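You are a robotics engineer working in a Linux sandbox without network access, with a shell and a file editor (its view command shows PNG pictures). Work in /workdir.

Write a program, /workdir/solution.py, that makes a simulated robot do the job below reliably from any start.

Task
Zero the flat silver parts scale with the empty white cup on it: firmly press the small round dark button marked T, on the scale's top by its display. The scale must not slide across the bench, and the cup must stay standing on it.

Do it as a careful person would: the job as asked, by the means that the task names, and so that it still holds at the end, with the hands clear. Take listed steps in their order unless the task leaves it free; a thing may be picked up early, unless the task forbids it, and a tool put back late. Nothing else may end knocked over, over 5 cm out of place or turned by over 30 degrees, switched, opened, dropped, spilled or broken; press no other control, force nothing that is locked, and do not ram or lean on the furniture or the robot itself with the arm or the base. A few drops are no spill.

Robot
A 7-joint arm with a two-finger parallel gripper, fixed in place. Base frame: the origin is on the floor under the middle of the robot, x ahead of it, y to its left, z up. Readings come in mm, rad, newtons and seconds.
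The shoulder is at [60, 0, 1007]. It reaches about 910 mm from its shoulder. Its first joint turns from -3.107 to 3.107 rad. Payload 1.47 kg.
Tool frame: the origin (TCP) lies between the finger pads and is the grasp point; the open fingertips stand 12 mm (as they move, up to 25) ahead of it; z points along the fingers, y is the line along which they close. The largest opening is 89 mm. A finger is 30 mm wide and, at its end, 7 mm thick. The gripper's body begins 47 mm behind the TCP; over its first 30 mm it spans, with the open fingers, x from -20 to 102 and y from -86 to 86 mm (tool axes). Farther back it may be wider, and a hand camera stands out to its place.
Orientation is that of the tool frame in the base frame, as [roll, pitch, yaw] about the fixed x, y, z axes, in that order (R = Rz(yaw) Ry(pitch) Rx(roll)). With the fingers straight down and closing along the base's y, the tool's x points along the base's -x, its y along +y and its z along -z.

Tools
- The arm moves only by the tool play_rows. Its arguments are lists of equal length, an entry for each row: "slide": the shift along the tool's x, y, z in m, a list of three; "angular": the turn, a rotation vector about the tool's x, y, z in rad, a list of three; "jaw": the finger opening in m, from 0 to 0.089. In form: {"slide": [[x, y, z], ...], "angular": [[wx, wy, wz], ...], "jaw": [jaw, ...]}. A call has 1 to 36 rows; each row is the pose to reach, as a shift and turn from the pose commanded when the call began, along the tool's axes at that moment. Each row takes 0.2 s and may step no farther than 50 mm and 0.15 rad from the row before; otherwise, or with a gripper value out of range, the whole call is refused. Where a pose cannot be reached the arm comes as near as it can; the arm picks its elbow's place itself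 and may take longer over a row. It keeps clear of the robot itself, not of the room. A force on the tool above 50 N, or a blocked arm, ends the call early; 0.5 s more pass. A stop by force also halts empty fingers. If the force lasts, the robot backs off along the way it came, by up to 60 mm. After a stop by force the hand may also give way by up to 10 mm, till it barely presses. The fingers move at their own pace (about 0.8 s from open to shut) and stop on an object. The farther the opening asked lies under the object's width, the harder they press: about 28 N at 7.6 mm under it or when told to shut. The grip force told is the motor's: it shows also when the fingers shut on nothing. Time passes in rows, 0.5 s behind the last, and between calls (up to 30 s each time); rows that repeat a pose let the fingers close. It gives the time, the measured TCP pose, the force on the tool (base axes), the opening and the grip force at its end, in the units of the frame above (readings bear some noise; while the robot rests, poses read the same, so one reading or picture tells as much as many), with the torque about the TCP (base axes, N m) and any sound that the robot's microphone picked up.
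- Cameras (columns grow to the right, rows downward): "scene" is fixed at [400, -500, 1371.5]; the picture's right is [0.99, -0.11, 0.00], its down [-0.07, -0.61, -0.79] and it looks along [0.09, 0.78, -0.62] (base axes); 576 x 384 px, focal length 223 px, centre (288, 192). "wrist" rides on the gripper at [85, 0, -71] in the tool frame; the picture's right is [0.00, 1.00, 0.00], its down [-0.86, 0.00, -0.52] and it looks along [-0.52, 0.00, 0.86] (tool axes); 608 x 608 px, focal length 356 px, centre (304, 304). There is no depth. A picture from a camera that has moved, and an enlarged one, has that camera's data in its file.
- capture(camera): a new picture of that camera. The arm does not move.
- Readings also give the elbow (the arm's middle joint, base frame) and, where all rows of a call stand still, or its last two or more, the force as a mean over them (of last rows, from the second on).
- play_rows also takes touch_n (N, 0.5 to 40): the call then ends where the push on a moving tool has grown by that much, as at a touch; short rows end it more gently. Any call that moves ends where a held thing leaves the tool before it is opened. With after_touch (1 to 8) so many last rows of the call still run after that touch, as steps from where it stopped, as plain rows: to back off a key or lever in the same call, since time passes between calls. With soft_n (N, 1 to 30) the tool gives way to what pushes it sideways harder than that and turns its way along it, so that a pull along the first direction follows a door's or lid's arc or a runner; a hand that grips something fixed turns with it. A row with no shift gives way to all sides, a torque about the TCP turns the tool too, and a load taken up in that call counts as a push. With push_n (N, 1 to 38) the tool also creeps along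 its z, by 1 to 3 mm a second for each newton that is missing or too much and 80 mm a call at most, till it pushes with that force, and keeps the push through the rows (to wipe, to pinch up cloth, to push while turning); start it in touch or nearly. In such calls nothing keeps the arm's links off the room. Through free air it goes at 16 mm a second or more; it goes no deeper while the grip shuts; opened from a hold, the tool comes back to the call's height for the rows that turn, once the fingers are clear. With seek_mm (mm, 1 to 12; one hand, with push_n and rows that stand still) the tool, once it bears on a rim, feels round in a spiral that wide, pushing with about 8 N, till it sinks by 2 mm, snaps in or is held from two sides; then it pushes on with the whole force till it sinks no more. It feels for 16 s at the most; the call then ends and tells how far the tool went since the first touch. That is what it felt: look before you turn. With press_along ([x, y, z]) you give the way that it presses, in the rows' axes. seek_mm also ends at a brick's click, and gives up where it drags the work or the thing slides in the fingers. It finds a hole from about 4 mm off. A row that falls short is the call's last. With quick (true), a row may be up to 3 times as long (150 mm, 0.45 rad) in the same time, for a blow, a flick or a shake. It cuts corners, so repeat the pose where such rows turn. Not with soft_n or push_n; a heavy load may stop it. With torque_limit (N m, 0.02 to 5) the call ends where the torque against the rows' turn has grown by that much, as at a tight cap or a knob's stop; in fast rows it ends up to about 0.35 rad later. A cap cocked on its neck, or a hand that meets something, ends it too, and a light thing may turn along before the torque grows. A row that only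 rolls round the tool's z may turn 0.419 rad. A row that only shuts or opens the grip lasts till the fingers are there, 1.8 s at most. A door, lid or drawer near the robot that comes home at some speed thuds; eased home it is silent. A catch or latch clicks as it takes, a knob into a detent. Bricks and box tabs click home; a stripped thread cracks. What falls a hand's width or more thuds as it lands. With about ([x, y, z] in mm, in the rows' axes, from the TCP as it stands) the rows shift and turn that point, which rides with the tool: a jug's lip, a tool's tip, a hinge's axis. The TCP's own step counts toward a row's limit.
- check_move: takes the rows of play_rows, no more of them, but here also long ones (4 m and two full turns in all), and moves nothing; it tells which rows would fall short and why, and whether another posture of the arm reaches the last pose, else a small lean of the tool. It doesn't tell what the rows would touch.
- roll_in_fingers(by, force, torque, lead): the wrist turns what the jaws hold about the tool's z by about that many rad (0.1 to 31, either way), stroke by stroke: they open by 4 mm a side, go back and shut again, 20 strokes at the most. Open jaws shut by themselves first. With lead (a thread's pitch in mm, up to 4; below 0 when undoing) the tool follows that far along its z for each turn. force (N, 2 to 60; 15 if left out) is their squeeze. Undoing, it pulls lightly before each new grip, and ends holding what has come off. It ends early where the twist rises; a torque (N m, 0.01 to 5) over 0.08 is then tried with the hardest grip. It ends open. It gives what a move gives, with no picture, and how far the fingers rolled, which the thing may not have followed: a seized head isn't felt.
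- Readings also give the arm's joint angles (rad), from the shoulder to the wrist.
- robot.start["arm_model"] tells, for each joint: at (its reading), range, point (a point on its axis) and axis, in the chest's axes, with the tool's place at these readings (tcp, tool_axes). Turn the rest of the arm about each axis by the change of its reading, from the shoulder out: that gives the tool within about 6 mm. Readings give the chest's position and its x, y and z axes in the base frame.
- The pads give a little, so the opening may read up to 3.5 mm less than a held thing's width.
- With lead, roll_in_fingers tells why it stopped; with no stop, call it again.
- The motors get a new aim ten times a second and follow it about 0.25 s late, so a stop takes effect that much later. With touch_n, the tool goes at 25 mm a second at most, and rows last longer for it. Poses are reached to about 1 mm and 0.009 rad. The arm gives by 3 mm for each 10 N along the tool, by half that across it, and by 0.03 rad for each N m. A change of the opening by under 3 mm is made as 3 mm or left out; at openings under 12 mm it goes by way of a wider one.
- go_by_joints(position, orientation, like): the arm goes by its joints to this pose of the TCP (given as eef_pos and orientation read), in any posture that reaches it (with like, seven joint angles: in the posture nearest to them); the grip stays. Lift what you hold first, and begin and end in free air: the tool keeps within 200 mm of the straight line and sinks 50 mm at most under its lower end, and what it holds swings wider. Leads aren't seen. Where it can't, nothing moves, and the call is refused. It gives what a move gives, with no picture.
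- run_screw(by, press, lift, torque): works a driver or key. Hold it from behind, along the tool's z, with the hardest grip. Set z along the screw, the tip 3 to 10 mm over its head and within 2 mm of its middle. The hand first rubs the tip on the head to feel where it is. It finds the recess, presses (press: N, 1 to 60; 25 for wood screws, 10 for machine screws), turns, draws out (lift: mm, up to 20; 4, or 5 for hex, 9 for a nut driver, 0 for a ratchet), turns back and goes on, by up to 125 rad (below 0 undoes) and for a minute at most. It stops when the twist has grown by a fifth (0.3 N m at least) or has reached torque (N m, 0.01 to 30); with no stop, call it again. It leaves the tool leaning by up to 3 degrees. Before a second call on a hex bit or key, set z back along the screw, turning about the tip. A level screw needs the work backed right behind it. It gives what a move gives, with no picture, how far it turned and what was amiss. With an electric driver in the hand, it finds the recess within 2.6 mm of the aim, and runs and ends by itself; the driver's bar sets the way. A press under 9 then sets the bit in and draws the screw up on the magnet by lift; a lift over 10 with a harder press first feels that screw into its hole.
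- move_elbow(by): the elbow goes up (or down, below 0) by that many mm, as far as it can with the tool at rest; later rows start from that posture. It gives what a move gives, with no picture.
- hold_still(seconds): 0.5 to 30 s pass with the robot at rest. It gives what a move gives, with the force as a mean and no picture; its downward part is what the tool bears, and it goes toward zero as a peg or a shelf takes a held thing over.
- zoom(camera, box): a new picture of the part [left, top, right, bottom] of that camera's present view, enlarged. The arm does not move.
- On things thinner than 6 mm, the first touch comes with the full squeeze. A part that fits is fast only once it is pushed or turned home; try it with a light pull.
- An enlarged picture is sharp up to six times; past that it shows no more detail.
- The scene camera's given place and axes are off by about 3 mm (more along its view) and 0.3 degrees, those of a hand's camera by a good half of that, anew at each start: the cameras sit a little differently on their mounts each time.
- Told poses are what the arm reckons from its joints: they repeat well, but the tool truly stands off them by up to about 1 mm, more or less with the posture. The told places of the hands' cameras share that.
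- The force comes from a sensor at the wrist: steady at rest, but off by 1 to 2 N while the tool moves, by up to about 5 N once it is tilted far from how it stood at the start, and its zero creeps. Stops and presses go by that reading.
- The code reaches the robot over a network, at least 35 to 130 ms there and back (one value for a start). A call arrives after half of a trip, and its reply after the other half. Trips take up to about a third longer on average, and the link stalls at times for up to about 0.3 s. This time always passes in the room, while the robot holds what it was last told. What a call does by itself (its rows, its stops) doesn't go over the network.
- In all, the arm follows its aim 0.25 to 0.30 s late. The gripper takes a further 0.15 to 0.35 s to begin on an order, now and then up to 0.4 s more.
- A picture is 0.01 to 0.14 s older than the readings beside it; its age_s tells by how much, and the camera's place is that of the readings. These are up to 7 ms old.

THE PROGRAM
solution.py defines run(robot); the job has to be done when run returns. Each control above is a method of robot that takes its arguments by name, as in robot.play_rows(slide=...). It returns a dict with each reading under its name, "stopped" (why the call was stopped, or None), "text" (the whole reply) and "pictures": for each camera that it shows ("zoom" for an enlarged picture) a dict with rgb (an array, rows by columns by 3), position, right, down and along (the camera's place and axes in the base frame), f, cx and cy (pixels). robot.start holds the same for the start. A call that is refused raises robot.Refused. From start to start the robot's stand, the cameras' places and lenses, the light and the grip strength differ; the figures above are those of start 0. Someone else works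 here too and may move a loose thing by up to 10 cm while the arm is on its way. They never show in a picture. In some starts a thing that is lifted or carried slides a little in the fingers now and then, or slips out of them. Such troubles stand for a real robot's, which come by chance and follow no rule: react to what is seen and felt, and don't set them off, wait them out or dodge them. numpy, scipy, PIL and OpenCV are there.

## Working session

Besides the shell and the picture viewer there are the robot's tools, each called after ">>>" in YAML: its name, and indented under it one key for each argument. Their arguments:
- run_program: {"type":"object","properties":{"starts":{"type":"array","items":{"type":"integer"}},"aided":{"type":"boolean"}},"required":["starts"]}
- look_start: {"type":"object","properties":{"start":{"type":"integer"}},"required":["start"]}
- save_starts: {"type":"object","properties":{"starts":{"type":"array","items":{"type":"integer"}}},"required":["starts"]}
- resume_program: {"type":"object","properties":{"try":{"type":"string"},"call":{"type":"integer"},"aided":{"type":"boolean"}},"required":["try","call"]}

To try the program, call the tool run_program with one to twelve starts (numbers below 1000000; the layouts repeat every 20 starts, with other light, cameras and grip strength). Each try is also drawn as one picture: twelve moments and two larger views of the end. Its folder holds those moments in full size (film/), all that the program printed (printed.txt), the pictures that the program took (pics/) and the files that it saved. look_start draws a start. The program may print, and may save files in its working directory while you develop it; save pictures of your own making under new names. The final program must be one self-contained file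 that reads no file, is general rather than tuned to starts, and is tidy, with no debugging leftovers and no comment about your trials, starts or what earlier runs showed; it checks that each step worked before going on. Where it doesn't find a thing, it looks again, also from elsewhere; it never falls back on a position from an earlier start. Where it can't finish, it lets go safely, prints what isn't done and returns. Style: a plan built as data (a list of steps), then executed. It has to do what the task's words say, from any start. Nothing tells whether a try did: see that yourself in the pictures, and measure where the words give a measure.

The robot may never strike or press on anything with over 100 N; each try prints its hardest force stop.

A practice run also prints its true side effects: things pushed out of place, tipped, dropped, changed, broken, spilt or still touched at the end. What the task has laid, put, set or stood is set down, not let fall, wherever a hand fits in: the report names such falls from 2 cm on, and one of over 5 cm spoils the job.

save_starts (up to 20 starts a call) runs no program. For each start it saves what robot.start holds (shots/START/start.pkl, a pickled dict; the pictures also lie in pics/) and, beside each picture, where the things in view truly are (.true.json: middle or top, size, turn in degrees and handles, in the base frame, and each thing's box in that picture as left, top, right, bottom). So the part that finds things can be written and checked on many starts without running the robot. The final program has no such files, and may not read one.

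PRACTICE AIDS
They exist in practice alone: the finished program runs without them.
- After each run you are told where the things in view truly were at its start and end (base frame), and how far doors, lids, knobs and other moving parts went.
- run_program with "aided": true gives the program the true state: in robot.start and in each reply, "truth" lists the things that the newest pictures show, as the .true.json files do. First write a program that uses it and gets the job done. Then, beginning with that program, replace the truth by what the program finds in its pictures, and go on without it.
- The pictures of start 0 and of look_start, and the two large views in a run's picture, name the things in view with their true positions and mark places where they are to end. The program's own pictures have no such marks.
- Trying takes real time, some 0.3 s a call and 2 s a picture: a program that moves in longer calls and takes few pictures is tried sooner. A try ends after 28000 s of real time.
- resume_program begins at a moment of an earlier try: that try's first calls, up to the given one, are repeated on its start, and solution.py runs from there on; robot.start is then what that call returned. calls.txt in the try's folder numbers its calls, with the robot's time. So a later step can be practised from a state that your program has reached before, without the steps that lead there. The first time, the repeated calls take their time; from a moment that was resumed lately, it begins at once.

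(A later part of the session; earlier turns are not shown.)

View /workdir/my/m.png

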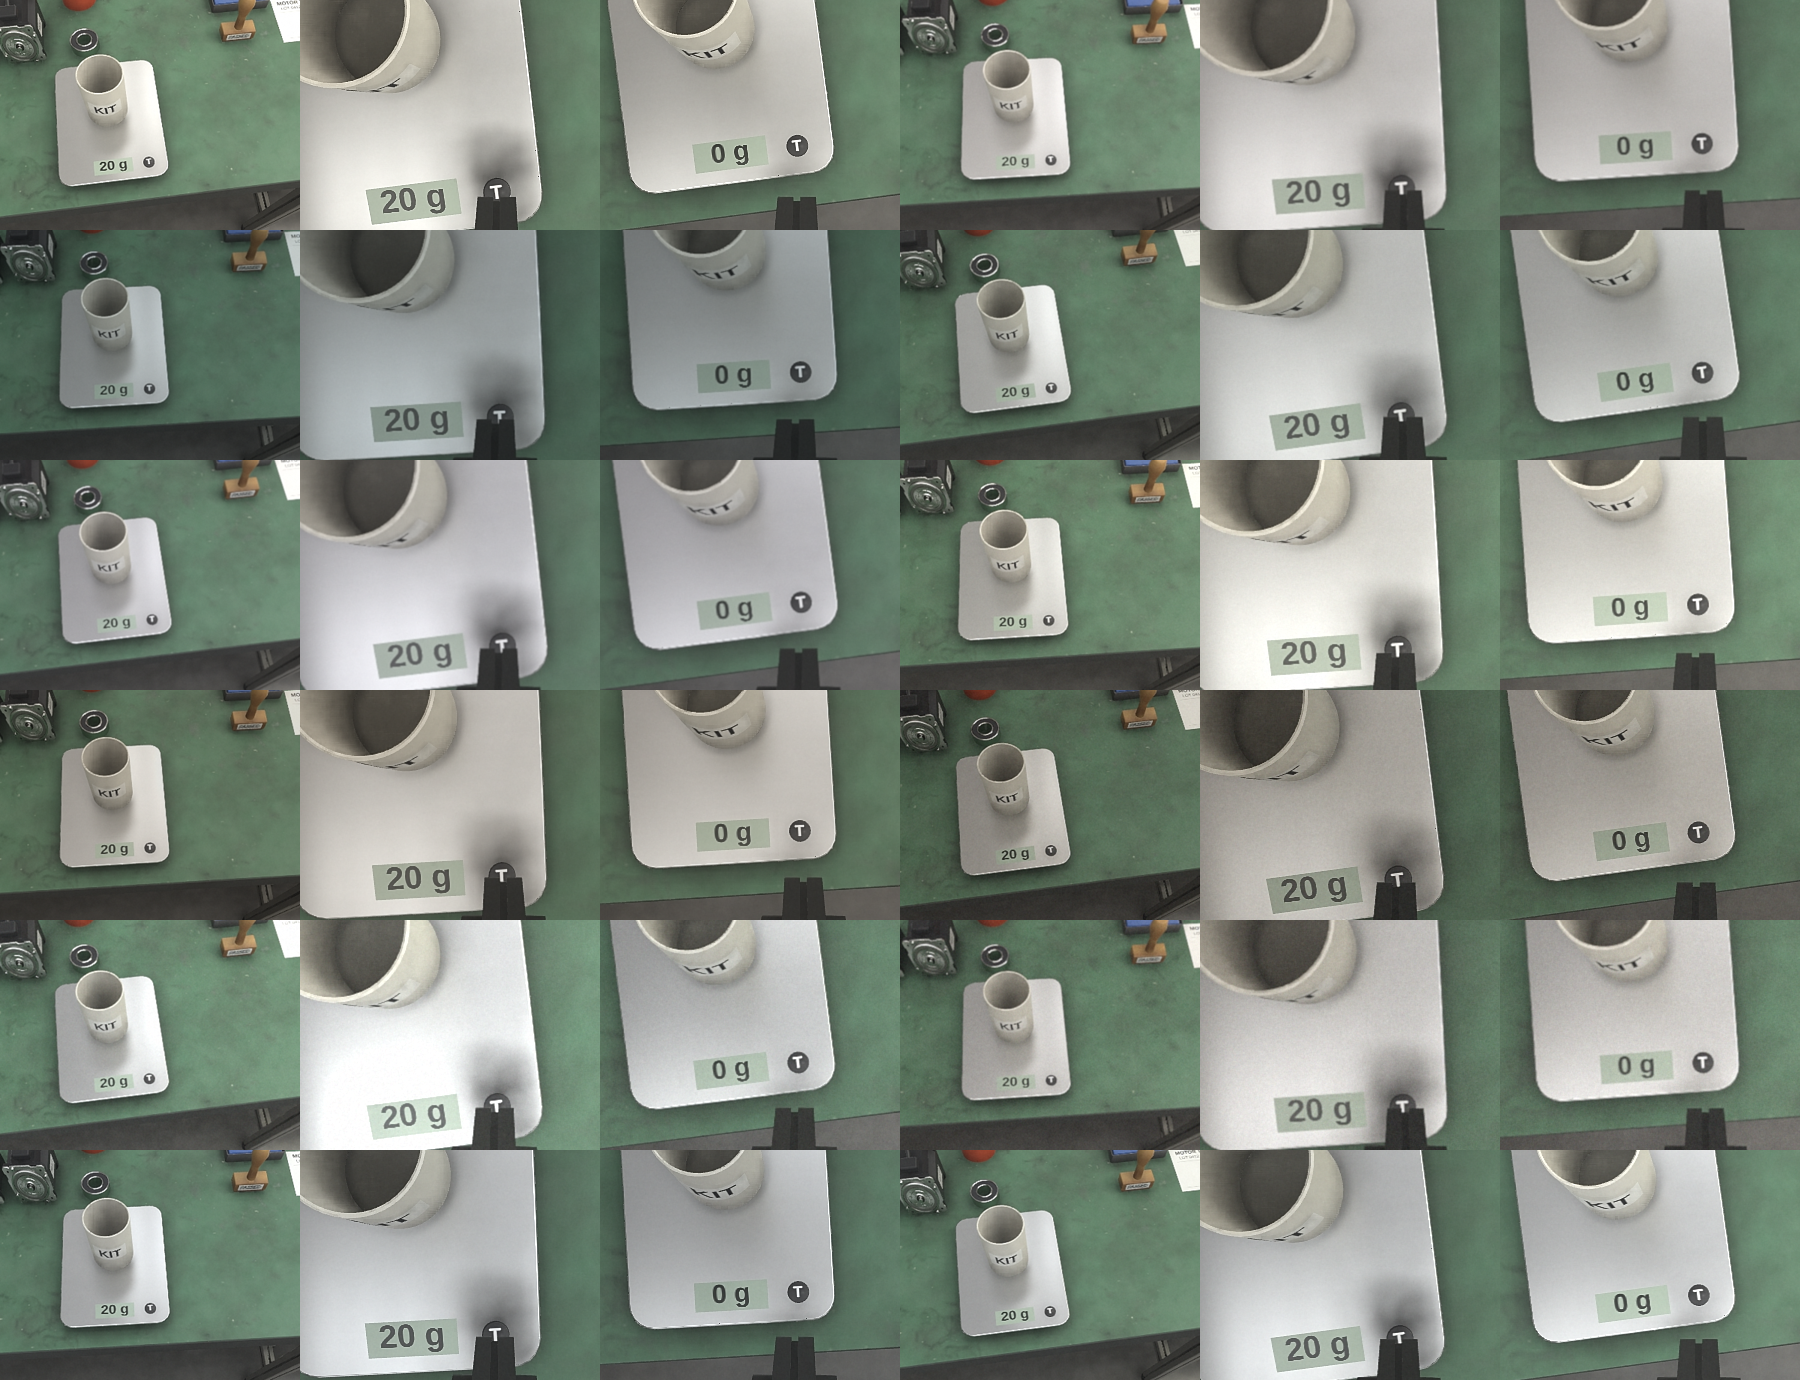

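```bash
cd /workdir; cat > my/vis.py <<'EOF'
import cv2
import numpy as np

def project(pic, points):
    d = np.asarray(points, float) - pic["position"]
    depth = d @ pic["along"]
    depth = np.where(depth > 1.0, depth, np.nan)
    return (pic["cx"] + pic["f"] * (d @ pic["right"]) / depth - 0.5,
            pic["cy"] + pic["f"] * (d @ pic["down"]) / depth - 0.5)
EOF
python3 - <<'EOF'
import pickle,numpy as np,cv2,sys
sys.path.insert(0,'my')
from vis import project
outs=[]
for k in (1,4):
  acc=[]
  for i in range(12):
    e=pickle.load(open(f'runs/005_start{i}/log.pkl','rb'))[k]
    b=np.array(e['truth']['parts scale tare button']['handles'][0]); pic=e['pic']
    def view(b,z):
        X,Y=np.meshgrid(np.arange(-100,20,1/8),np.arange(20,-20,-1/8))
        u,v=project(pic,np.dstack([X+b[0],Y+b[1],X*0+z]))
        return cv2.remap(pic['rgb'],u.astype('f4'),v.astype('f4'),cv2.INTER_CUBIC).astype('f4'),X,Y
    im,X,Y=view(b,821); g=im.mean(2)
    m=(g<0.6*np.median(g[np.abs(np.hypot(X,Y)-13)<1]))&(np.hypot(X,Y)<13)
    cs,_=cv2.findContours(m.astype('u1'),0,1); c=max(cs,key=cv2.contourArea); (cx,cy),(w,h),_=cv2.fitEllipse(c)
    off=np.array([cx/8-100,20-cy/8,0])
    im,_,_=view(b+off,821); im2,_,_=view(b+off,818)
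    im[:,:680]=im2[:,:680]; acc.append(im/im.mean())
    gr=(im[...,1]-(im[...,0]+im[...,2])/2)/im.mean(2); gr=cv2.GaussianBlur(gr,(0,0),3)
    if k==1:
        row=gr[(np.abs(Y[:,0])<11)&(np.abs(Y[:,0])>9)].mean(0); t=(np.median(row[(X[0]>-80)&(X[0]<-30)])+np.median(row[(X[0]>-20)&(X[0]<-12)]))/2
        xs=X[0][(row>t)&(X[0]<-15)]
        col=gr[:,((X[0]>-84)&(X[0]<-79))|((X[0]>-31)&(X[0]<-27))].mean(1); ys=Y[:,0][col>t]
        print(i,off.round(1),round(w/8,1),round(h/8,1),'disp',xs.min(),xs.max(),ys.min(),ys.max(),'green',np.median(row[(X[0]>-80)&(X[0]<-30)]).round(3),np.median(row[(X[0]>-20)&(X[0]<-12)]).round(3))
  outs.append(np.mean(acc,0))
o=np.vstack(outs)*160
cv2.imwrite('my/m.png',np.clip(o,0,255).astype('u1')[...,::-1])
EOF
```

```text
0 [-1.9 -3.   0. ] 17.4 17.5 disp -85.5 -25.25 -11.875 12.125 green 0.084 0.011
1 [ 0.4 -1.9  0. ] 16.6 16.6 disp -84.375 -25.0 -11.5 12.0 green 0.069 0.001
2 [0.4 0.5 0. ] 16.8 17.0 disp -84.75 -25.125 -11.75 12.0 green 0.087 0.017
3 [ 1.7 -0.7  0. ] 17.0 17.1 disp -85.625 -25.375 -11.75 12.25 green 0.088 0.011
4 [1.6 1.2 0. ] 16.5 16.5 disp -84.625 -25.0 -11.75 11.875 green 0.059 -0.013
5 [-2.1 -0.9  0. ] 17.1 17.2 disp -85.5 -25.375 -11.75 12.125 green 0.079 0.014
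6 [0.6 1.1 0. ] 17.2 17.3 disp -84.875 -25.125 -11.625 12.125 green 0.071 0.006
7 [-0.6 -1.5  0. ] 17.3 17.6 disp -85.5 -25.375 -11.5 12.375 green 0.081 0.012
8 [-1.   1.7  0. ] 17.0 17.1 disp -85.25 -25.25 -11.75 12.0 green 0.078 0.005
9 [ 2.1 -1.   0. ] 16.4 16.7 disp -84.125 -25.0 -11.625 11.75 green 0.07 0.001
10 [-1.5  0.6  0. ] 17.3 17.3 disp -85.125 -25.125 -11.625 12.25 green 0.077 0.001
11 [-0.7 -0.9  0. ] 17.1 17.1 disp -84.25 -24.875 -11.625 12.0 green 0.08 0.004
```

View /workdir/my/m.png

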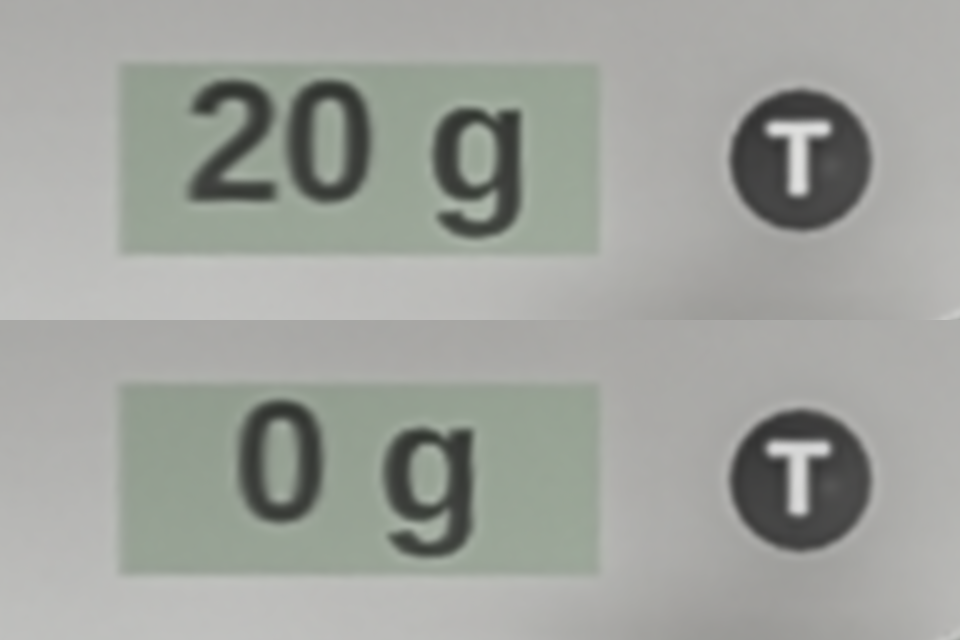

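```bash
cd /workdir; cp solution.py my/aided.py; cat > solution.py <<'EOF'
"""Zero the parts scale: find its T button, press it with the shut fingers, read the display.

Lengths are in mm, angles in rad, forces in N, places in the base frame unless noted.
"""
from collections import namedtuple

import cv2
import numpy as np
from scipy.optimize import minimize
from scipy.spatial.transform import Rotation

# The scale, in its panel's frame: origin on top of the button, x to the reader's right.
BUTTON_RADIUS = 9.0
BUTTON_HEIGHT = 3.0
DISPLAY_MIDDLE = np.array([-55.0, 0.0, -BUTTON_HEIGHT])
DISPLAY_HALF = np.array([30.0, 12.0])
PLATE_MIDDLE = np.array([-55.0, 86.0, -BUTTON_HEIGHT])
PLATE_HALF = np.array([85.0, 110.0])
CUP_HEIGHT = 75.0
CUP_RIM_RADII = (30.5, 33.0)

# The robot. With the hand leaning outward, one edge of the shut fingertips is its lowest part.
UP = np.array([0.0, 0.0, 1.0])
REACH = 910.0
FINGERTIP_EDGE = np.array([-15.0, 0.0, 24.2])    # tool frame
ROW_MM, ROW_RAD, MAX_ROWS = 40.0, 0.12, 34
WORK_DROP = 190.0    # rough depth of a bench under the shoulder, only to aim the search

# A view: the wrist camera's distance from a target, the target's angle above the picture's
# middle, and the outward leans of the hand, in the order in which they are preferred.
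View = namedtuple("View", "distance angle leans")
SEARCH_VIEW = View(420.0, 0.20, (0.8, 0.95))
WHOLE_VIEW = View(310.0, 0.00, (0.55, 0.7, 0.85))
CLOSE_VIEW = View(235.0, 0.03, (0.4, 0.55, 0.7, 0.85))

# The press.
STANDOFF = 20.0          # height over the button at which the slow approach begins
HEIGHT_TOLERANCE = 12.0  # how far from the seen height the button may be felt
TOUCH_FORCE = 1.5
FIRM_FORCE = 9.0
PRESS_STEP, MAX_PRESS_STEPS = 1.5, 12
SIDE_GIVE = 0.3          # mm that the hand yields for each newton of sideways force
AIM_OFFSETS = (0.0, 4.0, -4.0)    # outward from the button's middle, one for each press
STILL_TOLERANCE = 8.0    # two sightings this close show a thing that has stayed put
MAX_SETBACKS = 8

Panel = namedtuple("Panel", "button yaw")


class StepFailed(Exception):
    """A step did not have the effect that it is meant to have."""


# ---------------------------------------------------------------- pictures

def grid(half_x, half_y, pitch):
    """Level points round the origin, laid out like the pixels of a view from above."""
    nx, ny = int(half_x / pitch), int(half_y / pitch)
    x, y = np.meshgrid(np.arange(-nx, nx + 1) * pitch, np.arange(ny, -ny - 1, -1) * pitch)
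    return np.dstack([x, y, np.zeros_like(x)])


def in_base(panel, points):
    """Points of the panel's frame in the base frame."""
    return panel.button + points @ Rotation.from_euler("z", panel.yaw).as_matrix().T


def sample(picture, layer, points):
    """A layer of the picture at a grid of points; zero where they are out of view."""
    offset = points - picture["position"]
    depth = np.maximum(offset @ picture["along"], 1e-3)
    column = picture["cx"] - 0.5 + picture["f"] * (offset @ picture["right"]) / depth
    row = picture["cy"] - 0.5 + picture["f"] * (offset @ picture["down"]) / depth
    maps = [np.clip(m, -9, 9999).astype(np.float32) for m in (column, row)]
    return cv2.remap(layer, *maps, cv2.INTER_LINEAR)


def layers_of(picture):
    """The picture's brightness, and its greenness regardless of brightness."""
    rgb = cv2.GaussianBlur(np.asarray(picture["rgb"], np.float32), (0, 0), 0.6)
    grey = rgb.mean(axis=2)
    return grey, (rgb[..., 1] - (rgb[..., 0] + rgb[..., 2]) / 2) / (grey + 20)


def likeness(a, b):
    a, b = a - a.mean(), b - b.mean()
    return float((a * b).sum() / (np.linalg.norm(a) * np.linalg.norm(b) + 1e-9))


def peaks(score, window, floor):
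    """Indices of the local maxima above floor, the best first."""
    best = (score >= cv2.dilate(score, np.ones((window, window), np.uint8))) & (score > floor)
    return sorted(zip(*np.nonzero(best)), key=lambda index: -score[index])


def soft_inside(depth, blur=0.6):
    return 0.5 + 0.5 * np.tanh(depth / blur)


def soft_box(points, middle, half, blur=0.6):
    return soft_inside((half - np.abs(points[..., :2] - middle)).min(axis=-1), blur)


def radius_of(points):
    return np.linalg.norm(points[..., :2], axis=-1)


def button_pattern(points):
    """The button's brightness: a dark disc with a light T on a light plate."""
    mark = np.maximum(soft_box(points, (0, 3.9), (4.1, 1.1)), soft_box(points, (0, 0), (1.2, 4.7)))
    return soft_inside(radius_of(points) - BUTTON_RADIUS) + mark


BUTTON_GRID = grid(12, 12, 0.75)
BUTTON_PATTERN = button_pattern(BUTTON_GRID)
BUTTON_FACE = radius_of(BUTTON_GRID) < BUTTON_RADIUS - 2
DISPLAY_GRID = grid(*(DISPLAY_HALF + 6), 1.0)
DISPLAY_PATTERN = soft_box(DISPLAY_GRID, (0, 0), DISPLAY_HALF, blur=1.2)
DISPLAY_BORDER = soft_box(DISPLAY_GRID, (0, 0), DISPLAY_HALF - (7, 2)) < 0.5


def panel_scores(picture, layers, panel):
    """How well the disc, its T and the display are seen where this panel would have them."""
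    button = sample(picture, layers[0], in_base(panel, BUTTON_GRID))
    display = sample(picture, layers[1], in_base(panel, DISPLAY_MIDDLE + DISPLAY_GRID))
    return np.array([likeness(button, BUTTON_PATTERN),
                     likeness(button[BUTTON_FACE], BUTTON_PATTERN[BUTTON_FACE]),
                     likeness(display[DISPLAY_BORDER], DISPLAY_PATTERN[DISPLAY_BORDER])])


def dark_discs(picture, grey):
    """Places where a button-sized dark disc may lie, on any level under the camera."""
    pitch = 1.5
    patch = grid(13.5, 13.5, pitch)
    turns = np.arange(0, 2 * np.pi, np.pi / 12)
    disc = np.mean([button_pattern(in_base(Panel(0, yaw), patch)) for yaw in turns], axis=0)
    found = []
    for drop in np.geomspace(170, 520, 9):
        middle = picture["position"] + picture["along"] * drop / max(-picture["along"][2], 0.3)
        middle[2] = picture["position"][2] - drop
        points = middle + grid(1.2 * drop, 1.2 * drop, pitch)
        score = cv2.matchTemplate(sample(picture, grey, points), disc.astype(np.float32),
                                  cv2.TM_CCOEFF_NORMED)
        margin = len(patch) // 2
        found += [(score[i, j], points[i + margin, j + margin]) for i, j in peaks(score, 9, 0.55)]
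    return [place for _, place in sorted(found, key=lambda hit: -hit[0])[:15]]


def refine_panel(picture, layers, panel):
    """Fit the panel to the picture. Its size in the picture tells its distance."""
    ray = panel.button - picture["position"]

    def changed(by):
        return Panel(panel.button + [by[0], by[1], 0] + ray * by[2] / 55, panel.yaw + by[3] / 55)

    fit = minimize(lambda by: -panel_scores(picture, layers, changed(by)) @ (1.0, 0.3, 1.0),
                   np.zeros(4), method="Nelder-Mead",
                   options=dict(initial_simplex=np.vstack([np.zeros(4), np.diag([1, 1, 3, 3])]),
                                xatol=0.03, fatol=1e-4, maxfev=300))
    return changed(fit.x)


def find_panel(picture):
    """The T button with the display to its left, or None."""
    layers = layers_of(picture)
    guesses = [Panel(place, yaw) for place in dark_discs(picture, layers[0])
               for yaw in np.arange(0, 2 * np.pi, np.pi / 18)]
    guesses.sort(key=lambda guess: -panel_scores(picture, layers, guess).sum())
    fits = [refine_panel(picture, layers, guess) for guess in guesses[:3]]
    rated = [(panel_scores(picture, layers, fit), fit) for fit in fits]
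    good = [(scores.sum(), fit) for scores, fit in rated if np.all(scores > (0.65, 0.55, 0.6))]
    return max(good, key=lambda hit: hit[0])[1] if good else None


def find_cup(picture, panel):
    """The middle of the rim of a cup that stands upright on the scale, or None."""
    pitch, margin = 0.75, CUP_RIM_RADII[1] + 3
    points = in_base(panel, PLATE_MIDDLE + CUP_HEIGHT * UP + grid(*(PLATE_HALF + 15), pitch))
    top = cv2.GaussianBlur(np.log(sample(picture, layers_of(picture)[0], points) + 10), (0, 0), 1)
    down, right = np.gradient(top)
    steepness = np.hypot(down, right) + 0.01
    patch = grid(margin, margin, pitch)
    radius = radius_of(patch) + 1e-6
    inner, outer = (np.exp(-(radius - r) ** 2) for r in CUP_RIM_RADII)
    ring = (inner - 0.5 * outer) / inner.sum()
    score = sum(cv2.filter2D(slope / steepness, -1, ring * outward / radius)
                for slope, outward in ((right, patch[..., 0]), (down, -patch[..., 1])))
    rims = peaks(score, 9, 0.4)
    return points[rims[0]] if rims else None


def reads_zero(picture, panel):
    """Whether the display shows a lone 0 before its unit."""
    pitch = 0.25
    points = in_base(panel, DISPLAY_MIDDLE + grid(*(DISPLAY_HALF - (2, 0.5)), pitch))
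    grey = sample(picture, layers_of(picture)[0], points)
    ink, ground = np.percentile(grey, (3, 70))
    _, labels, boxes, _ = cv2.connectedComponentsWithStats(np.uint8(grey < (ink + ground) / 2))
    glyphs = sorted((tuple(box[:4]), label) for label, box in enumerate(boxes)
                    if label and box[4] * pitch ** 2 > 6)
    if len(glyphs) < 2 or ink > 0.85 * ground:
        return False
    (left, top, width, height), label = glyphs[0]
    digit = labels[top:top + height, left:left + width] == label
    hollow = not digit[int(0.3 * height):int(0.7 * height), width // 2].any()
    closed = digit[height // 2, :width // 2].any() and digit[height // 2, width // 2:].any()
    rest_width = max(box[0] + box[2] for box, _ in glyphs[1:]) - glyphs[1][0][0]
    return bool(hollow and closed and width < 0.9 * height and rest_width < 1.5 * width)


def plate_like_places(picture, shoulder):
    """Places within reach where a wide picture shows a pale plate on a green bench."""
    pitch = 10.0
    points = shoulder - WORK_DROP * UP + grid(REACH + 200, REACH + 200, pitch)
    grey, green = (sample(picture, layer, points) for layer in layers_of(picture))
    bench = green > 0.12
    if not bench.any():
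        return []
    pale = ~bench & (grey > np.median(grey[bench]))
    radius = radius_of(grid(200, 200, pitch))
    core, ring = radius < PLATE_HALF[0], np.abs(radius - 160) < 30
    score = (cv2.filter2D(np.float32(pale), -1, core / core.sum()) ** 2
             * cv2.filter2D(np.float32(bench), -1, ring / ring.sum()))
    places = [points[index] for index in peaks(score, 21, 0.05)]
    return [place for place in places if radius_of(place - shoulder) < REACH + PLATE_HALF[1]][:3]


# ---------------------------------------------------------------- the arm

def leaning(heading, lean):
    """Fingers down and leaning toward the heading, with the camera on the outer side."""
    return Rotation.from_euler("xyz", [np.pi, -lean, heading])


class Arm:
    """Straight moves with shut fingers, and the readings of the latest one."""

    def __init__(self, robot):
        self.robot = robot
        self.reading = robot.start
        self.shoulder = np.add(robot.start["chest position"], robot.start["arm_model"]["point"][0])
        camera = robot.start["pictures"]["wrist"]
        to_tool = self.turn.inv()
        self.camera_place = to_tool.apply(camera["position"] - self.place)
        self.camera_along = to_tool.apply(camera["along"])
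        self.camera_up = -to_tool.apply(camera["down"])

    @property
    def place(self):
        return np.array(self.reading["eef_pos"], float)

    @property
    def turn(self):
        return Rotation.from_euler("xyz", self.reading["orientation"])

    @property
    def fingertip(self):
        return self.place + self.turn.apply(FINGERTIP_EDGE)

    @property
    def force(self):
        return np.array(self.reading.get("mean force", self.reading["ft_force"]), float)

    def heading_of(self, place):
        return np.arctan2(place[1] - self.shoulder[1], place[0] - self.shoulder[0])

    def rows_to(self, place, turn, row_mm=ROW_MM, rests=0):
        shift = self.turn.inv().apply(place - self.place)
        spin = (self.turn.inv() * turn).as_rotvec()
        count = int(max(np.linalg.norm(shift) / row_mm, np.linalg.norm(spin) / ROW_RAD)) + 1
        count = min(count, MAX_ROWS)
        parts = np.r_[np.arange(1, count + 1) / count, np.ones(rests)][:, None]
        return dict(slide=(parts * shift / 1000).tolist(), angular=(parts * spin).tolist(),
                    jaw=[0.0] * len(parts))

    def can_reach(self, place, turn):
        return "would fall short" not in self.robot.check_move(**self.rows_to(place, turn))

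    def move(self, place, turn):
        """Go through free air, and make sure that the hand has arrived."""
        for _ in range(2):
            self.reading = self.robot.play_rows(**self.rows_to(place, turn, rests=2))
            if self.reading["stopped"]:
                break
            if (np.linalg.norm(self.place - place) < 3
                    and (self.turn.inv() * turn).magnitude() < 0.03):
                return
        raise StepFailed(f"the hand fell short of its goal ({self.reading['stopped'] or 'reach'})")

    def feel_toward(self, place, row_mm):
        """Go slowly toward a place; tell whether a touch ended the move."""
        rows = self.rows_to(place, self.turn, row_mm)
        self.reading = self.robot.play_rows(**rows, touch_n=TOUCH_FORCE)
        return bool(self.reading["stopped"])

    def nudge(self, shift):
        """Shift the commanded pose and rest there for a steady force reading."""
        self.reading = self.robot.play_rows(**self.rows_to(self.place + shift, self.turn, rests=2))

    def view_pose(self, target, view, lean, swing=0.0):
        sight = self.camera_along * np.cos(view.angle) + self.camera_up * np.sin(view.angle)
        turn = leaning(self.heading_of(target) + swing, lean)
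        return target - turn.apply(self.camera_place + view.distance * sight), turn

    def take_view(self, target, view, swing=0.0):
        """Bring the wrist camera to a view of the target, in the first lean that has reach."""
        for lean in view.leans:
            place, turn = self.view_pose(target, view, lean, swing)
            spare = 25 * (place - self.shoulder) / np.linalg.norm(place - self.shoulder)
            if self.can_reach(place + spare, turn):
                self.move(place, turn)
                return
        raise StepFailed("the place is out of the arm's reach")

    def capture(self, camera="wrist"):
        return self.robot.capture(camera=camera)["pictures"][camera]


# ---------------------------------------------------------------- the steps

class Job:
    """The steps of the job, and what they have found out."""

    def __init__(self, robot):
        self.arm = Arm(robot)
        self.panel = None
        self.presses = 0
        self.pressed_at = None
        self.zeroed = False

    def search_targets(self):
        """Where to look: where the scale was just seen, at likely places, then to both sides."""
        arm = self.arm
        if self.panel is not None:
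            yield self.panel.button
        likely = plate_like_places(arm.capture("scene"), arm.shoulder)
        for place in likely:
            heading = arm.heading_of(place)
            distance = np.clip(radius_of(place - arm.shoulder) - PLATE_MIDDLE[1], 550, 780)
            yield arm.shoulder + [distance * np.cos(heading), distance * np.sin(heading), -WORK_DROP]
        middle = arm.heading_of(likely[0] if likely else arm.place)
        for heading in middle + np.array([0.0, 0.45, 0.9, 0.2, -0.45, -0.9]):
            yield arm.shoulder + [680 * np.cos(heading), 680 * np.sin(heading), -WORK_DROP]

    def find_scale(self):
        for target in self.search_targets():
            try:
                self.arm.take_view(target, SEARCH_VIEW)
            except StepFailed:
                continue
            self.panel = find_panel(self.arm.capture())
            if self.panel is not None:
                return
        raise StepFailed("no scale with a T button was seen")

    def look(self, view, swing=0.0):
        """Picture the panel from a view of it, following it until it is seen to stay put."""
        for _ in range(3):
            self.arm.take_view(self.panel.button, view, swing)
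            picture = self.arm.capture()
            panel = find_panel(picture)
            if panel is None:
                raise StepFailed("the T button is no longer in sight")
            shift = radius_of(panel.button - self.panel.button)
            self.panel = panel
            if shift < STILL_TOLERANCE:
                return picture
        raise StepFailed("the scale does not stay put")

    def check_cup(self):
        """Make sure that the cup stands on the scale; return the picture that shows it."""
        for swing in (0.0, 0.3, -0.3):
            picture = self.look(WHOLE_VIEW, swing)
            if find_cup(picture, self.panel) is not None:
                return picture
        raise StepFailed("no cup is seen standing on the scale")

    def aim(self):
        self.look(CLOSE_VIEW)

    def touch_button(self):
        arm = self.arm
        heading = arm.heading_of(self.panel.button)
        offset = AIM_OFFSETS[self.presses % len(AIM_OFFSETS)]
        spot = self.panel.button + offset * np.array([np.cos(heading), np.sin(heading), 0.0])
        contact = spot - arm.turn.apply(FINGERTIP_EDGE)
        if arm.feel_toward(contact + STANDOFF * UP, row_mm=5):
            raise StepFailed("something is in the way over the button")
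        arm.move(contact + STANDOFF * UP, arm.turn)
        self.free_force = arm.force
        if not arm.feel_toward(contact - HEIGHT_TOLERANCE * UP, row_mm=1.5):
            raise StepFailed("the button was not felt where it was seen")
        if arm.fingertip[2] > spot[2] + HEIGHT_TOLERANCE:
            raise StepFailed("the hand touched something above the button")

    def press_button(self):
        """Build up a firm, upright push, yielding sideways so as not to shove the scale."""
        arm = self.arm
        self.presses += 1
        self.pressed_at = self.panel.button
        floor = arm.fingertip[2] - 2 * BUTTON_HEIGHT
        push = np.zeros(3)
        for _ in range(MAX_PRESS_STEPS):
            arm.nudge(np.r_[SIDE_GIVE * push[:2], -PRESS_STEP])
            push = arm.force - self.free_force
            if push[2] >= FIRM_FORCE:
                print(f"pressed with {push[2]:.1f} N, {radius_of(push):.1f} N of it sideways")
                return
            if arm.reading["stopped"] or arm.fingertip[2] < floor:
                break
        raise StepFailed("the push did not build up")

    def lift_clear(self):
        """Raise the fingertips straight up until they are higher than the cup."""
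        arm = self.arm
        if self.panel is None:
            return
        rise = self.panel.button[2] + CUP_HEIGHT + 10 - arm.fingertip[2]
        if rise > 0:
            arm.nudge(rise * UP)
            if arm.fingertip[2] < self.panel.button[2] + CUP_HEIGHT / 2:
                raise StepFailed("the hand did not come up from the scale")

    def check_result(self):
        picture = self.check_cup()
        if not reads_zero(picture, self.panel):
            picture = self.look(CLOSE_VIEW)
            if not reads_zero(picture, self.panel):
                raise StepFailed("the display does not read 0 g")
        self.zeroed = True
        shift = radius_of(self.panel.button - self.pressed_at)
        print("the display reads 0 g and the cup stands on the scale, which "
              + ("has stayed put" if shift < STILL_TOLERANCE else f"has moved by {shift:.0f} mm"))

    def withdraw(self):
        self.arm.take_view(self.panel.button, SEARCH_VIEW)


# Each step has a name, an action, and the step to go back to if it fails (None: give up).
Step = namedtuple("Step", "name action fallback")
PLAN = [
    Step("find the scale", Job.find_scale, None),
    Step("check that the cup stands on it", Job.check_cup, "find the scale"),
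    Step("aim at the T button", Job.aim, "find the scale"),
    Step("touch the button", Job.touch_button, "find the scale"),
    Step("press it firmly", Job.press_button, "find the scale"),
    Step("release it", Job.lift_clear, None),
    Step("check display, cup and scale", Job.check_result, "find the scale"),
    Step("withdraw the hand", Job.withdraw, None),
]


def attempt(robot, job, name, action):
    """Run one action and tell whether it worked."""
    try:
        action(job)
    except (StepFailed, robot.Refused) as trouble:
        print(f"could not {name}: {trouble}")
        return False
    return True


def run(robot):
    job = Job(robot)
    names = [step.name for step in PLAN]
    index = setbacks = 0
    while index < len(PLAN):
        step = PLAN[index]
        if attempt(robot, job, step.name, step.action):
            index += 1
            continue
        setbacks += 1
        clear = attempt(robot, job, "lift the hand clear", Job.lift_clear)
        spent = setbacks > MAX_SETBACKS or job.presses > len(AIM_OFFSETS)
        if step.fallback is None or spent or not clear:
            print("not done:", "; ".join(names[index:]))
            print("the scale reads 0 g" if job.zeroed else "the scale was not seen to read 0 g")
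            return
        index = names.index(step.fallback)
    print("done: the scale is zeroed")
EOF
cat > my/test_vis.py <<'EOF'
import sys,pickle,glob,time,numpy as np,json
sys.path.insert(0,'/workdir')
import solution as S
from collections import defaultdict
res=defaultdict(list)
for f in sorted(glob.glob('runs/005_start*/log.pkl')):
    for e in pickle.load(open(f,'rb')):
        if e['tag'].startswith('hover'): continue
        t=time.process_time(); p=S.find_panel(e['pic']); t=time.process_time()-t
        if p is None: print('MISS',f,e['tag']); continue
        b=np.array(e['truth']['parts scale tare button']['handles'][0])
        c=S.find_cup(e['pic'],p); ct=np.array(e['truth']['kit cup']['centre'])
        res[e['tag']].append([*(p.button-b),np.degrees((p.yaw+np.pi)%(2*np.pi)-np.pi),*S.panel_scores(e['pic'],S.layers_of(e['pic']),p),S.reads_zero(e['pic'],p),-1 if c is None else np.hypot(*(c-ct)[:2]),t])
np.set_printoptions(precision=2,suppress=True,linewidth=150)
for k,v in res.items():
    v=np.array(v,float); print(k,len(v)); print('  min',v.min(0)); print('  mean',v.mean(0)); print('  max',v.max(0))
for i in range(20):
    s=pickle.load(open(f'shots/{i}/start.pkl','rb'))
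    c=[t for t in json.load(open(f'shots/{i}/pics/000_scene.true.json'))['things'] if t['name']=='parts scale'][0]['centre']
    print(i,[ (p-c)[:2].round().tolist() for p in S.plate_like_places(s['pictures']['scene'],np.array([60,0,1007.]))], 'wrist:',(lambda p:p and p.button.round())(S.find_panel(s['pictures']['wrist'])))
EOF
python3 my/test_vis.py
```

```text
MISS runs/005_start0/log.pkl far
MISS runs/005_start0/log.pkl near
MISS runs/005_start0/log.pkl near2
MISS runs/005_start0/log.pkl far2
MISS runs/005_start1/log.pkl far
MISS runs/005_start1/log.pkl near
MISS runs/005_start1/log.pkl near2
MISS runs/005_start1/log.pkl far2
MISS runs/005_start10/log.pkl far
MISS runs/005_start10/log.pkl near
MISS runs/005_start10/log.pkl near2
MISS runs/005_start10/log.pkl far2
MISS runs/005_start11/log.pkl far
MISS runs/005_start11/log.pkl near
MISS runs/005_start11/log.pkl near2
MISS runs/005_start11/log.pkl far2
MISS runs/005_start2/log.pkl far
MISS runs/005_start2/log.pkl near
MISS runs/005_start2/log.pkl near2
MISS runs/005_start2/log.pkl far2
MISS runs/005_start3/log.pkl far
MISS runs/005_start3/log.pkl near
MISS runs/005_start3/log.pkl near2
MISS runs/005_start3/log.pkl far2
MISS runs/005_start4/log.pkl far
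MISS runs/005_start4/log.pkl near
MISS runs/005_start4/log.pkl near2
MISS runs/005_start4/log.pkl far2
MISS runs/005_start5/log.pkl far
MISS runs/005_start5/log.pkl near
MISS runs/005_start5/log.pkl near2
MISS runs/005_start5/log.pkl far2
MISS runs/005_start6/log.pkl far
MISS runs/005_start6/log.pkl near
MISS runs/005_start6/log.pkl near2
MISS runs/005_start6/log.pkl far2
MISS runs/005_start7/log.pkl far
MISS runs/005_start7/log.pkl near
MISS runs/005_start7/log.pkl near2
MISS runs/005_start7/log.pkl far2
MISS runs/005_start8/log.pkl far
MISS runs/005_start8/log.pkl near
MISS runs/005_start8/log.pkl near2
MISS runs/005_start8/log.pkl far2
MISS runs/005_start9/log.pkl far
MISS runs/005_start9/log.pkl near
MISS runs/005_start9/log.pkl near2
MISS runs/005_start9/log.pkl far2
0 [[10.0, -10.0], [-540.0, -100.0]] wrist: None
1 [[0.0, 20.0], [310.0, -260.0]] wrist: None
2 [[20.0, 20.0], [660.0, -60.0], [300.0, -270.0]] wrist: None
3 [[20.0, 10.0], [400.0, 150.0], [-370.0, 0.0]] wrist: None
4 [[0.0, 10.0], [470.0, -270.0], [220.0, -280.0]] wrist: None
5 [[0.0, -30.0], [620.0, -20.0]] wrist: None
6 [[0.0, 20.0], [460.0, -270.0]] wrist: None
7 [[20.0, 10.0]] wrist: None
8 [[20.0, 20.0], [270.0, -210.0]] wrist: None
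9 [[660.0, -30.0], [10.0, 10.0], [400.0, 170.0]] wrist: None
10 [[-10.0, 10.0]] wrist: None
11 [[-10.0, 0.0]] wrist: None
12 [[0.0, 20.0], [300.0, 230.0]] wrist: [105. 635. 821.]
13 [[0.0, 20.0]] wrist: None
14 [[-10.0, 10.0]] wrist: None
15 [[0.0, 30.0], [300.0, -220.0]] wrist: None
16 [[0.0, 30.0], [240.0, -210.0], [250.0, -210.0]] wrist: None
17 [[-10.0, -30.0]] wrist: None
18 [[0.0, 10.0], [670.0, -110.0]] wrist: None
19 [[10.0, -40.0]] wrist: None
```

```bash
cd /workdir; python3 - <<'EOF'
import sys,pickle,numpy as np
import solution as S
e=pickle.load(open('runs/005_start0/log.pkl','rb'))[1]; pic=e['pic']; L=S.layers_of(pic)
b=np.array(e['truth']['parts scale tare button']['handles'][0]); print(b)
print(np.array(S.dark_discs(pic,L[0])).round()[:6])
p=S.refine_panel(pic,L,S.Panel(b,0)); print(p,S.panel_scores(pic,L,p))
EOF
```

```text
[155. 734. 821.]
[[ 29. 574. 939.]
 [353. 580. 914.]
 [346. 562. 914.]
 [347. 562. 914.]
 [  8. 559. 914.]
 [  7. 556. 914.]]
Panel(button=array([152.92051417, 731.03261025, 821.05449422]), yaw=np.float64(-0.0020509554348191357)) [0.9715076  0.9601605  0.99483391]
```

```bash
cd /workdir; python3 - <<'EOF'
s=open('solution.py').read()
old=s[s.index("        score = cv2.matchTemplate("):s.index("    return [place for _, place in sorted(found")]
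new='''        top = sample(picture, grey, points)
        spread = cv2.blur(top * top, disc.shape) - cv2.blur(top, disc.shape) ** 2
        score = cv2.filter2D(top, -1, disc) / np.sqrt(np.maximum(spread, 0) + GRAIN ** 2)
        found += [(score[index], points[index]) for index in peaks(score, 9, 0.5)]
'''
s=s.replace(old,new)
s=s.replace('''for yaw in turns], axis=0)
''','''for yaw in turns], axis=0)
    disc = (disc - disc.mean()) / (disc.std() * disc.size)
''')
s=s.replace('''# The press.
''','''GRAIN = 6.0              # grey levels of contrast that may be mere noise

# The press.
''').replace('''0.85))

GRAIN''','''0.85))
GRAIN''')
open('solution.py','w').write(s)
EOF
python3 my/test_vis.py | head -24
```

```text
far 12
  min [-2.83 -4.39 -1.65 -0.92  0.92  0.85  0.96  0.    0.99  0.34]
  mean [-0.07 -1.43  0.99 -0.64  0.94  0.89  0.98  0.    2.81  0.37]
  max [ 2.3   0.99  3.33 -0.46  0.95  0.92  0.98  0.    4.59  0.41]
near 12
  min [-2.29 -2.96 -4.23 -0.31  0.97  0.96  0.98  0.    0.5   0.33]
  mean [-0.27 -0.3  -1.46 -0.15  0.97  0.97  0.99  0.    1.85  0.37]
  max [ 1.95  1.72  1.34 -0.02  0.98  0.97  0.99  0.    2.86  0.4 ]
near2 12
  min [-2.47 -2.76 -4.49 -0.25  0.97  0.96  0.98  1.    0.37  0.33]
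  mean [-0.18 -0.19 -1.54 -0.14  0.98  0.96  0.99  1.    1.85  0.36]
  max [ 2.07  1.63  1.07 -0.06  0.98  0.97  0.99  1.    2.62  0.39]
far2 12
  min [-3.07 -3.33 -3.45 -0.88  0.9   0.86  0.96  1.    0.75  0.35]
  mean [-0.2  -1.23  0.65 -0.63  0.93  0.9   0.98  1.    2.26  0.38]
  max [ 2.01  0.91  3.56 -0.5   0.95  0.93  0.99  1.    3.42  0.4 ]
0 [[10.0, -10.0], [-540.0, -100.0]] wrist: None
1 [[0.0, 20.0], [310.0, -260.0]] wrist: [113. 640. 813.]
2 [[20.0, 20.0], [660.0, -60.0], [300.0, -270.0]] wrist: None
3 [[20.0, 10.0], [400.0, 150.0], [-370.0, 0.0]] wrist: None
4 [[0.0, 10.0], [470.0, -270.0], [220.0, -280.0]] wrist: None
5 [[0.0, -30.0], [620.0, -20.0]] wrist: None
6 [[0.0, 20.0], [460.0, -270.0]] wrist: None
7 [[20.0, 10.0]] wrist: None
```

```bash
cd /workdir; python3 - <<'EOF'
s=open('solution.py').read()
def rep(a,b):
    global s
    assert s.count(a)==1,a
    s=s.replace(a,b)
old=s[s.index("    def rows_to(self"):s.index("    def can_reach(")]
rep(old,'''    def around_shoulder(self, heading, distance, height):
        return np.array([self.shoulder[0] + distance * np.cos(heading),
                         self.shoulder[1] + distance * np.sin(heading), height])

    def rows_to(self, place, turn, row_mm=ROW_MM, rests=0):
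        """Rows that lead to a pose on an arc round the shoulder, then rest there."""
        start, end = (np.array([self.heading_of(p), radius_of(p - self.shoulder), p[2]])
                      for p in (self.place, place))
        change = end - start
        change[0] = (change[0] + np.pi) % (2 * np.pi) - np.pi
        length = np.linalg.norm(change * (max(start[1], end[1]), 1, 1))
        spin = (self.turn.inv() * turn).as_rotvec()
        count = min(int(max(length / row_mm, np.linalg.norm(spin) / ROW_RAD)) + 1, MAX_ROWS)
        parts = np.r_[np.arange(1, count + 1) / count, np.ones(rests)][:, None]
        path = np.array([self.around_shoulder(*point) for point in start + parts * change])
        return dict(slide=(self.turn.inv().apply(path - self.place) / 1000).tolist(),
                    angular=(parts * spin).tolist(), jaw=[0.0] * len(parts))

''')
rep('"""Straight moves with shut fingers, and the readings of the latest one."""','"""Moves with shut fingers, and the readings after the latest one."""')
rep('''        return "would fall short" not in self.robot.check_move(**self.rows_to(place, turn))''',
'''        rows = self.rows_to(place, turn)
        return "would fall short" not in self.robot.check_move(**rows)''')
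rep('''    def feel_toward(self, place, row_mm):
        """Go slowly toward a place; tell whether a touch ended the move."""
        rows = self.rows_to(place, self.turn, row_mm)
        self.reading = self.robot.play_rows(**rows, touch_n=TOUCH_FORCE)
''','''    def feel_toward(self, place, turn, row_mm, force):
        """Go slowly toward a place; tell whether a touch ended the move."""
        self.reading = self.robot.play_rows(**self.rows_to(place, turn, row_mm), touch_n=force)
''')
rep('''TOUCH_FORCE = 1.5
FIRM_FORCE = 9.0
PRESS_STEP, MAX_PRESS_STEPS = 1.5, 12
''','''GUARD_FORCE, TOUCH_FORCE, FIRM_FORCE = 3.0, 1.5, 9.0
PRESS_STEP, MAX_PRESS_STEPS = 1.5, 24
''')
rep('''        self.presses = 0
        self.pressed_at = None
''','''        self.contact_pose = None
        self.free_force = None
        self.presses = 0
        self.pressed_at = None
''')
old=s[s.index("        likely = plate_like_places("):s.index("    def find_scale(")]
rep(old,'''        level = arm.shoulder[2] - WORK_DROP
        likely = plate_like_places(arm.capture("scene"), arm.shoulder)
        for place in likely:
            near_edge = radius_of(place - arm.shoulder) - PLATE_HALF[1]
            yield arm.around_shoulder(arm.heading_of(place), np.clip(near_edge, *SEARCH_RANGE), level)
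        middle = arm.heading_of(likely[0] if likely else arm.place)
        for aside in SEARCH_FAN:
            yield arm.around_shoulder(middle + aside, np.mean(SEARCH_RANGE), level)

''')
rep('''GRAIN = 6.0 ''','''SEARCH_RANGE = (0.65 * REACH, 0.85 * REACH)
SEARCH_FAN = (0.0, 0.45, 0.9, 0.2, -0.45, -0.9)
GRAIN = 6.0 ''')
old=s[s.index("    def aim(self):"):s.index("    def press_button(")]
rep(old,'''    def aim(self):
        """Take a close look, and work out the pose that sets the fingertip edge on the button."""
        self.look(CLOSE_VIEW)
        heading = self.arm.heading_of(self.panel.button)
        offset = AIM_OFFSETS[self.presses] * np.array([np.cos(heading), np.sin(heading), 0.0])
        turn = self.arm.turn
        self.contact_pose = self.panel.button + offset - turn.apply(FINGERTIP_EDGE), turn

    def approach(self):
        """Come down to just over the button. The fingers hide it there, but not the display."""
        arm = self.arm
        place, turn = self.contact_pose
        if arm.feel_toward(place + STANDOFF * UP, turn, row_mm=5, force=GUARD_FORCE):
            raise StepFailed("something is in the way over the button")
        arm.move(place + STANDOFF * UP, turn)
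        self.free_force = arm.force
        picture = arm.capture()
        if display_score(picture, layers_of(picture), self.panel) < 0.4:
            raise StepFailed("the scale is no longer under the hand")

    def touch_button(self):
        place, turn = self.contact_pose
        if not self.arm.feel_toward(place - HEIGHT_TOLERANCE * UP, turn, 1.5, TOUCH_FORCE):
            raise StepFailed("the button was not felt where it was seen")
        if self.arm.place[2] > place[2] + HEIGHT_TOLERANCE:
            raise StepFailed("the hand touched something above the button")

''')
rep("floor = arm.fingertip[2] - 2 * BUTTON_HEIGHT","floor = self.panel.button[2] - HEIGHT_TOLERANCE - BUTTON_HEIGHT")
rep('''                print(f"pressed with {push[2]:.1f} N, {radius_of(push):.1f} N of it sideways")
''','''                print(f"pressed with {push[2]:.1f} N down and {radius_of(push):.1f} N sideways")
''')
old=s[s.index("def panel_scores("):s.index("def dark_discs(")]
rep(old,'''def display_score(picture, layers, panel):
    """How well the display's green outline is seen where this panel would have it."""
    display = sample(picture, layers.green, in_base(panel, DISPLAY_MIDDLE + DISPLAY_GRID))
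    return likeness(display[DISPLAY_BORDER], DISPLAY_PATTERN[DISPLAY_BORDER])


def panel_scores(picture, layers, panel):
    """How well the disc, its T and the display are seen where this panel would have them."""
    button = sample(picture, layers.grey, in_base(panel, BUTTON_GRID))
    return np.array([likeness(button, BUTTON_PATTERN),
                     likeness(button[BUTTON_FACE], BUTTON_PATTERN[BUTTON_FACE]),
                     display_score(picture, layers, panel)])


''')
rep('''    return grey, (rgb[..., 1] - (rgb[..., 0] + rgb[..., 2]) / 2) / (grey + 20)''','''    return Layers(grey, (rgb[..., 1] - (rgb[..., 0] + rgb[..., 2]) / 2) / (grey + 20))''')
rep('''Panel = namedtuple("Panel", "button yaw")
''','''Panel = namedtuple("Panel", "button yaw")
Layers = namedtuple("Layers", "grey green")
''')
s=s.replace("layers_of(picture)[0]","layers_of(picture).grey").replace("dark_discs(picture, layers[0])","dark_discs(picture, layers.grey)")
rep('''    Step("touch the button"''','''    Step("come down over it", Job.approach, "find the scale"),
    Step("touch the button"''')
rep("job.presses > len(AIM_OFFSETS)","job.presses >= len(AIM_OFFSETS)")
rep('''        print("the display reads 0 g and the cup stands on the scale, which "
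              + ("has stayed put" if shift < STILL_TOLERANCE else f"has moved by {shift:.0f} mm"))
''','''        print("the display reads 0 g and the cup stands on the scale")
        if shift > STILL_TOLERANCE:
            print(f"not as asked: the scale lies {shift:.0f} mm from where it was pressed")
''')
open('solution.py','w').write(s)
EOF
cat > my/stress.py <<'EOF'
import sys,pickle,glob,numpy as np,cv2
sys.path.insert(0,'/workdir')
import solution as S
from scipy.spatial.transform import Rotation as R
rng=np.random.default_rng(int(sys.argv[1]))
op=S.peaks; last=[]
def pk(score,w,floor):
    last[:]=[score[i] for i in op(score,31,0.0)[:2]]; return op(score,w,floor)
rows=[]
for f in sorted(glob.glob('runs/005_start*/log.pkl')):
    for e in pickle.load(open(f,'rb')):
        if e['tag'].startswith('hover'): continue
        pic=dict(e['pic']); b=np.array(e['truth']['parts scale tare button']['handles'][0]); ct=np.array(e['truth']['kit cup']['centre'])
        a=rng.uniform(-np.pi,np.pi); Q=R.from_euler('z',a)
        for k in ('position','right','down','along'): pic[k]=Q.apply(pic[k])
        b=Q.apply(b); ct=Q.apply(ct)
        sg=rng.uniform(.3,1.2); gain=rng.uniform(.5,1.3); ns=rng.uniform(0,6)
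        im=cv2.GaussianBlur(pic['rgb'].astype('f4'),(0,0),sg)*gain*rng.uniform(.92,1.08,3)+rng.normal(0,ns,(608,608,3))
        pic['rgb']=np.clip(im,0,255).astype('u1')
        p=S.find_panel(pic); info=(f[5:16],e['tag'],round(sg,1),round(gain,2),round(ns,1))
        if p is None: print('MISS',info); continue
        S.peaks=pk; c=S.find_cup(pic,p); S.peaks=op
        z=S.reads_zero(pic,p)
        if z!=e['tag'].endswith('2'): print('READ',z,info)
        if c is None or np.hypot(*(c-ct)[:2])>8: print('CUP',c,info,last)
        rows.append([np.hypot(*(p.button-b)[:2]),(p.button-b)[2],*S.panel_scores(pic,S.layers_of(pic),p),*last])
np.set_printoptions(precision=2,suppress=True); rows=np.array(rows); print(rows.min(0),rows.mean(0),rows.max(0),sep='\n')
EOF
python3 my/stress.py 1 & python3 my/stress.py 2 > my/s2.txt; wait; cat my/s2.txt
```

```text
MISS ('005_start6/', 'near2', 1.0, 1.26, 5.3)
[ 0.29 -8.01  0.9   0.74  0.64  0.81  0.28]
[ 2.11 -0.77  0.95  0.89  0.9   1.02  0.32]
[5.18 3.81 0.98 0.97 0.99 1.19 0.38]
MISS ('005_start5/', 'near2', 0.5, 1.28, 1.8)
READ False ('005_start5/', 'far2', 1.2, 0.96, 1.9)
[ 0.16 -4.61  0.88  0.76  0.66  0.85  0.28]
[ 2.04 -0.49  0.95  0.89  0.88  1.04  0.32]
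[5.25 3.25 0.98 0.96 0.99 1.15 0.37]
```

```bash
cd /workdir; python3 - <<'EOF'
s=open('solution.py').read()
old=s[s.index("def display_score("):s.index("def panel_scores(")]
s=s.replace(old,'''def display_score(picture, layers, panel):
    """How well the display's outline, greener or darker than the plate, fits this panel."""
    points = in_base(panel, DISPLAY_MIDDLE + DISPLAY_GRID)
    greener, lighter = (likeness(sample(picture, layer, points)[DISPLAY_BORDER],
                                 DISPLAY_PATTERN[DISPLAY_BORDER])
                        for layer in (layers.green, layers.grey))
    return max(greener, -0.85 * lighter)


''').replace("rims = peaks(score, 9, 0.4)","rims = peaks(score, 9, 0.55)")
open('solution.py','w').write(s)
EOF
python3 my/stress.py 1 & python3 my/stress.py 2 > my/s2.txt; wait; cat my/s2.txt
```

```text
[ 0.29 -6.36  0.9   0.74  0.64  0.91  0.28]
[ 2.09 -0.71  0.95  0.89  0.9   1.03  0.32]
[5.18 3.81 0.98 0.97 0.99 1.19 0.38]
MISS ('005_start5/', 'near2', 0.5, 1.28, 1.8)
READ False ('005_start5/', 'far2', 1.2, 0.96, 1.9)
[ 0.16 -4.88  0.88  0.76  0.67  0.85  0.28]
[ 2.05 -0.55  0.95  0.89  0.88  1.03  0.32]
[5.25 3.25 0.98 0.96 0.99 1.15 0.37]
```

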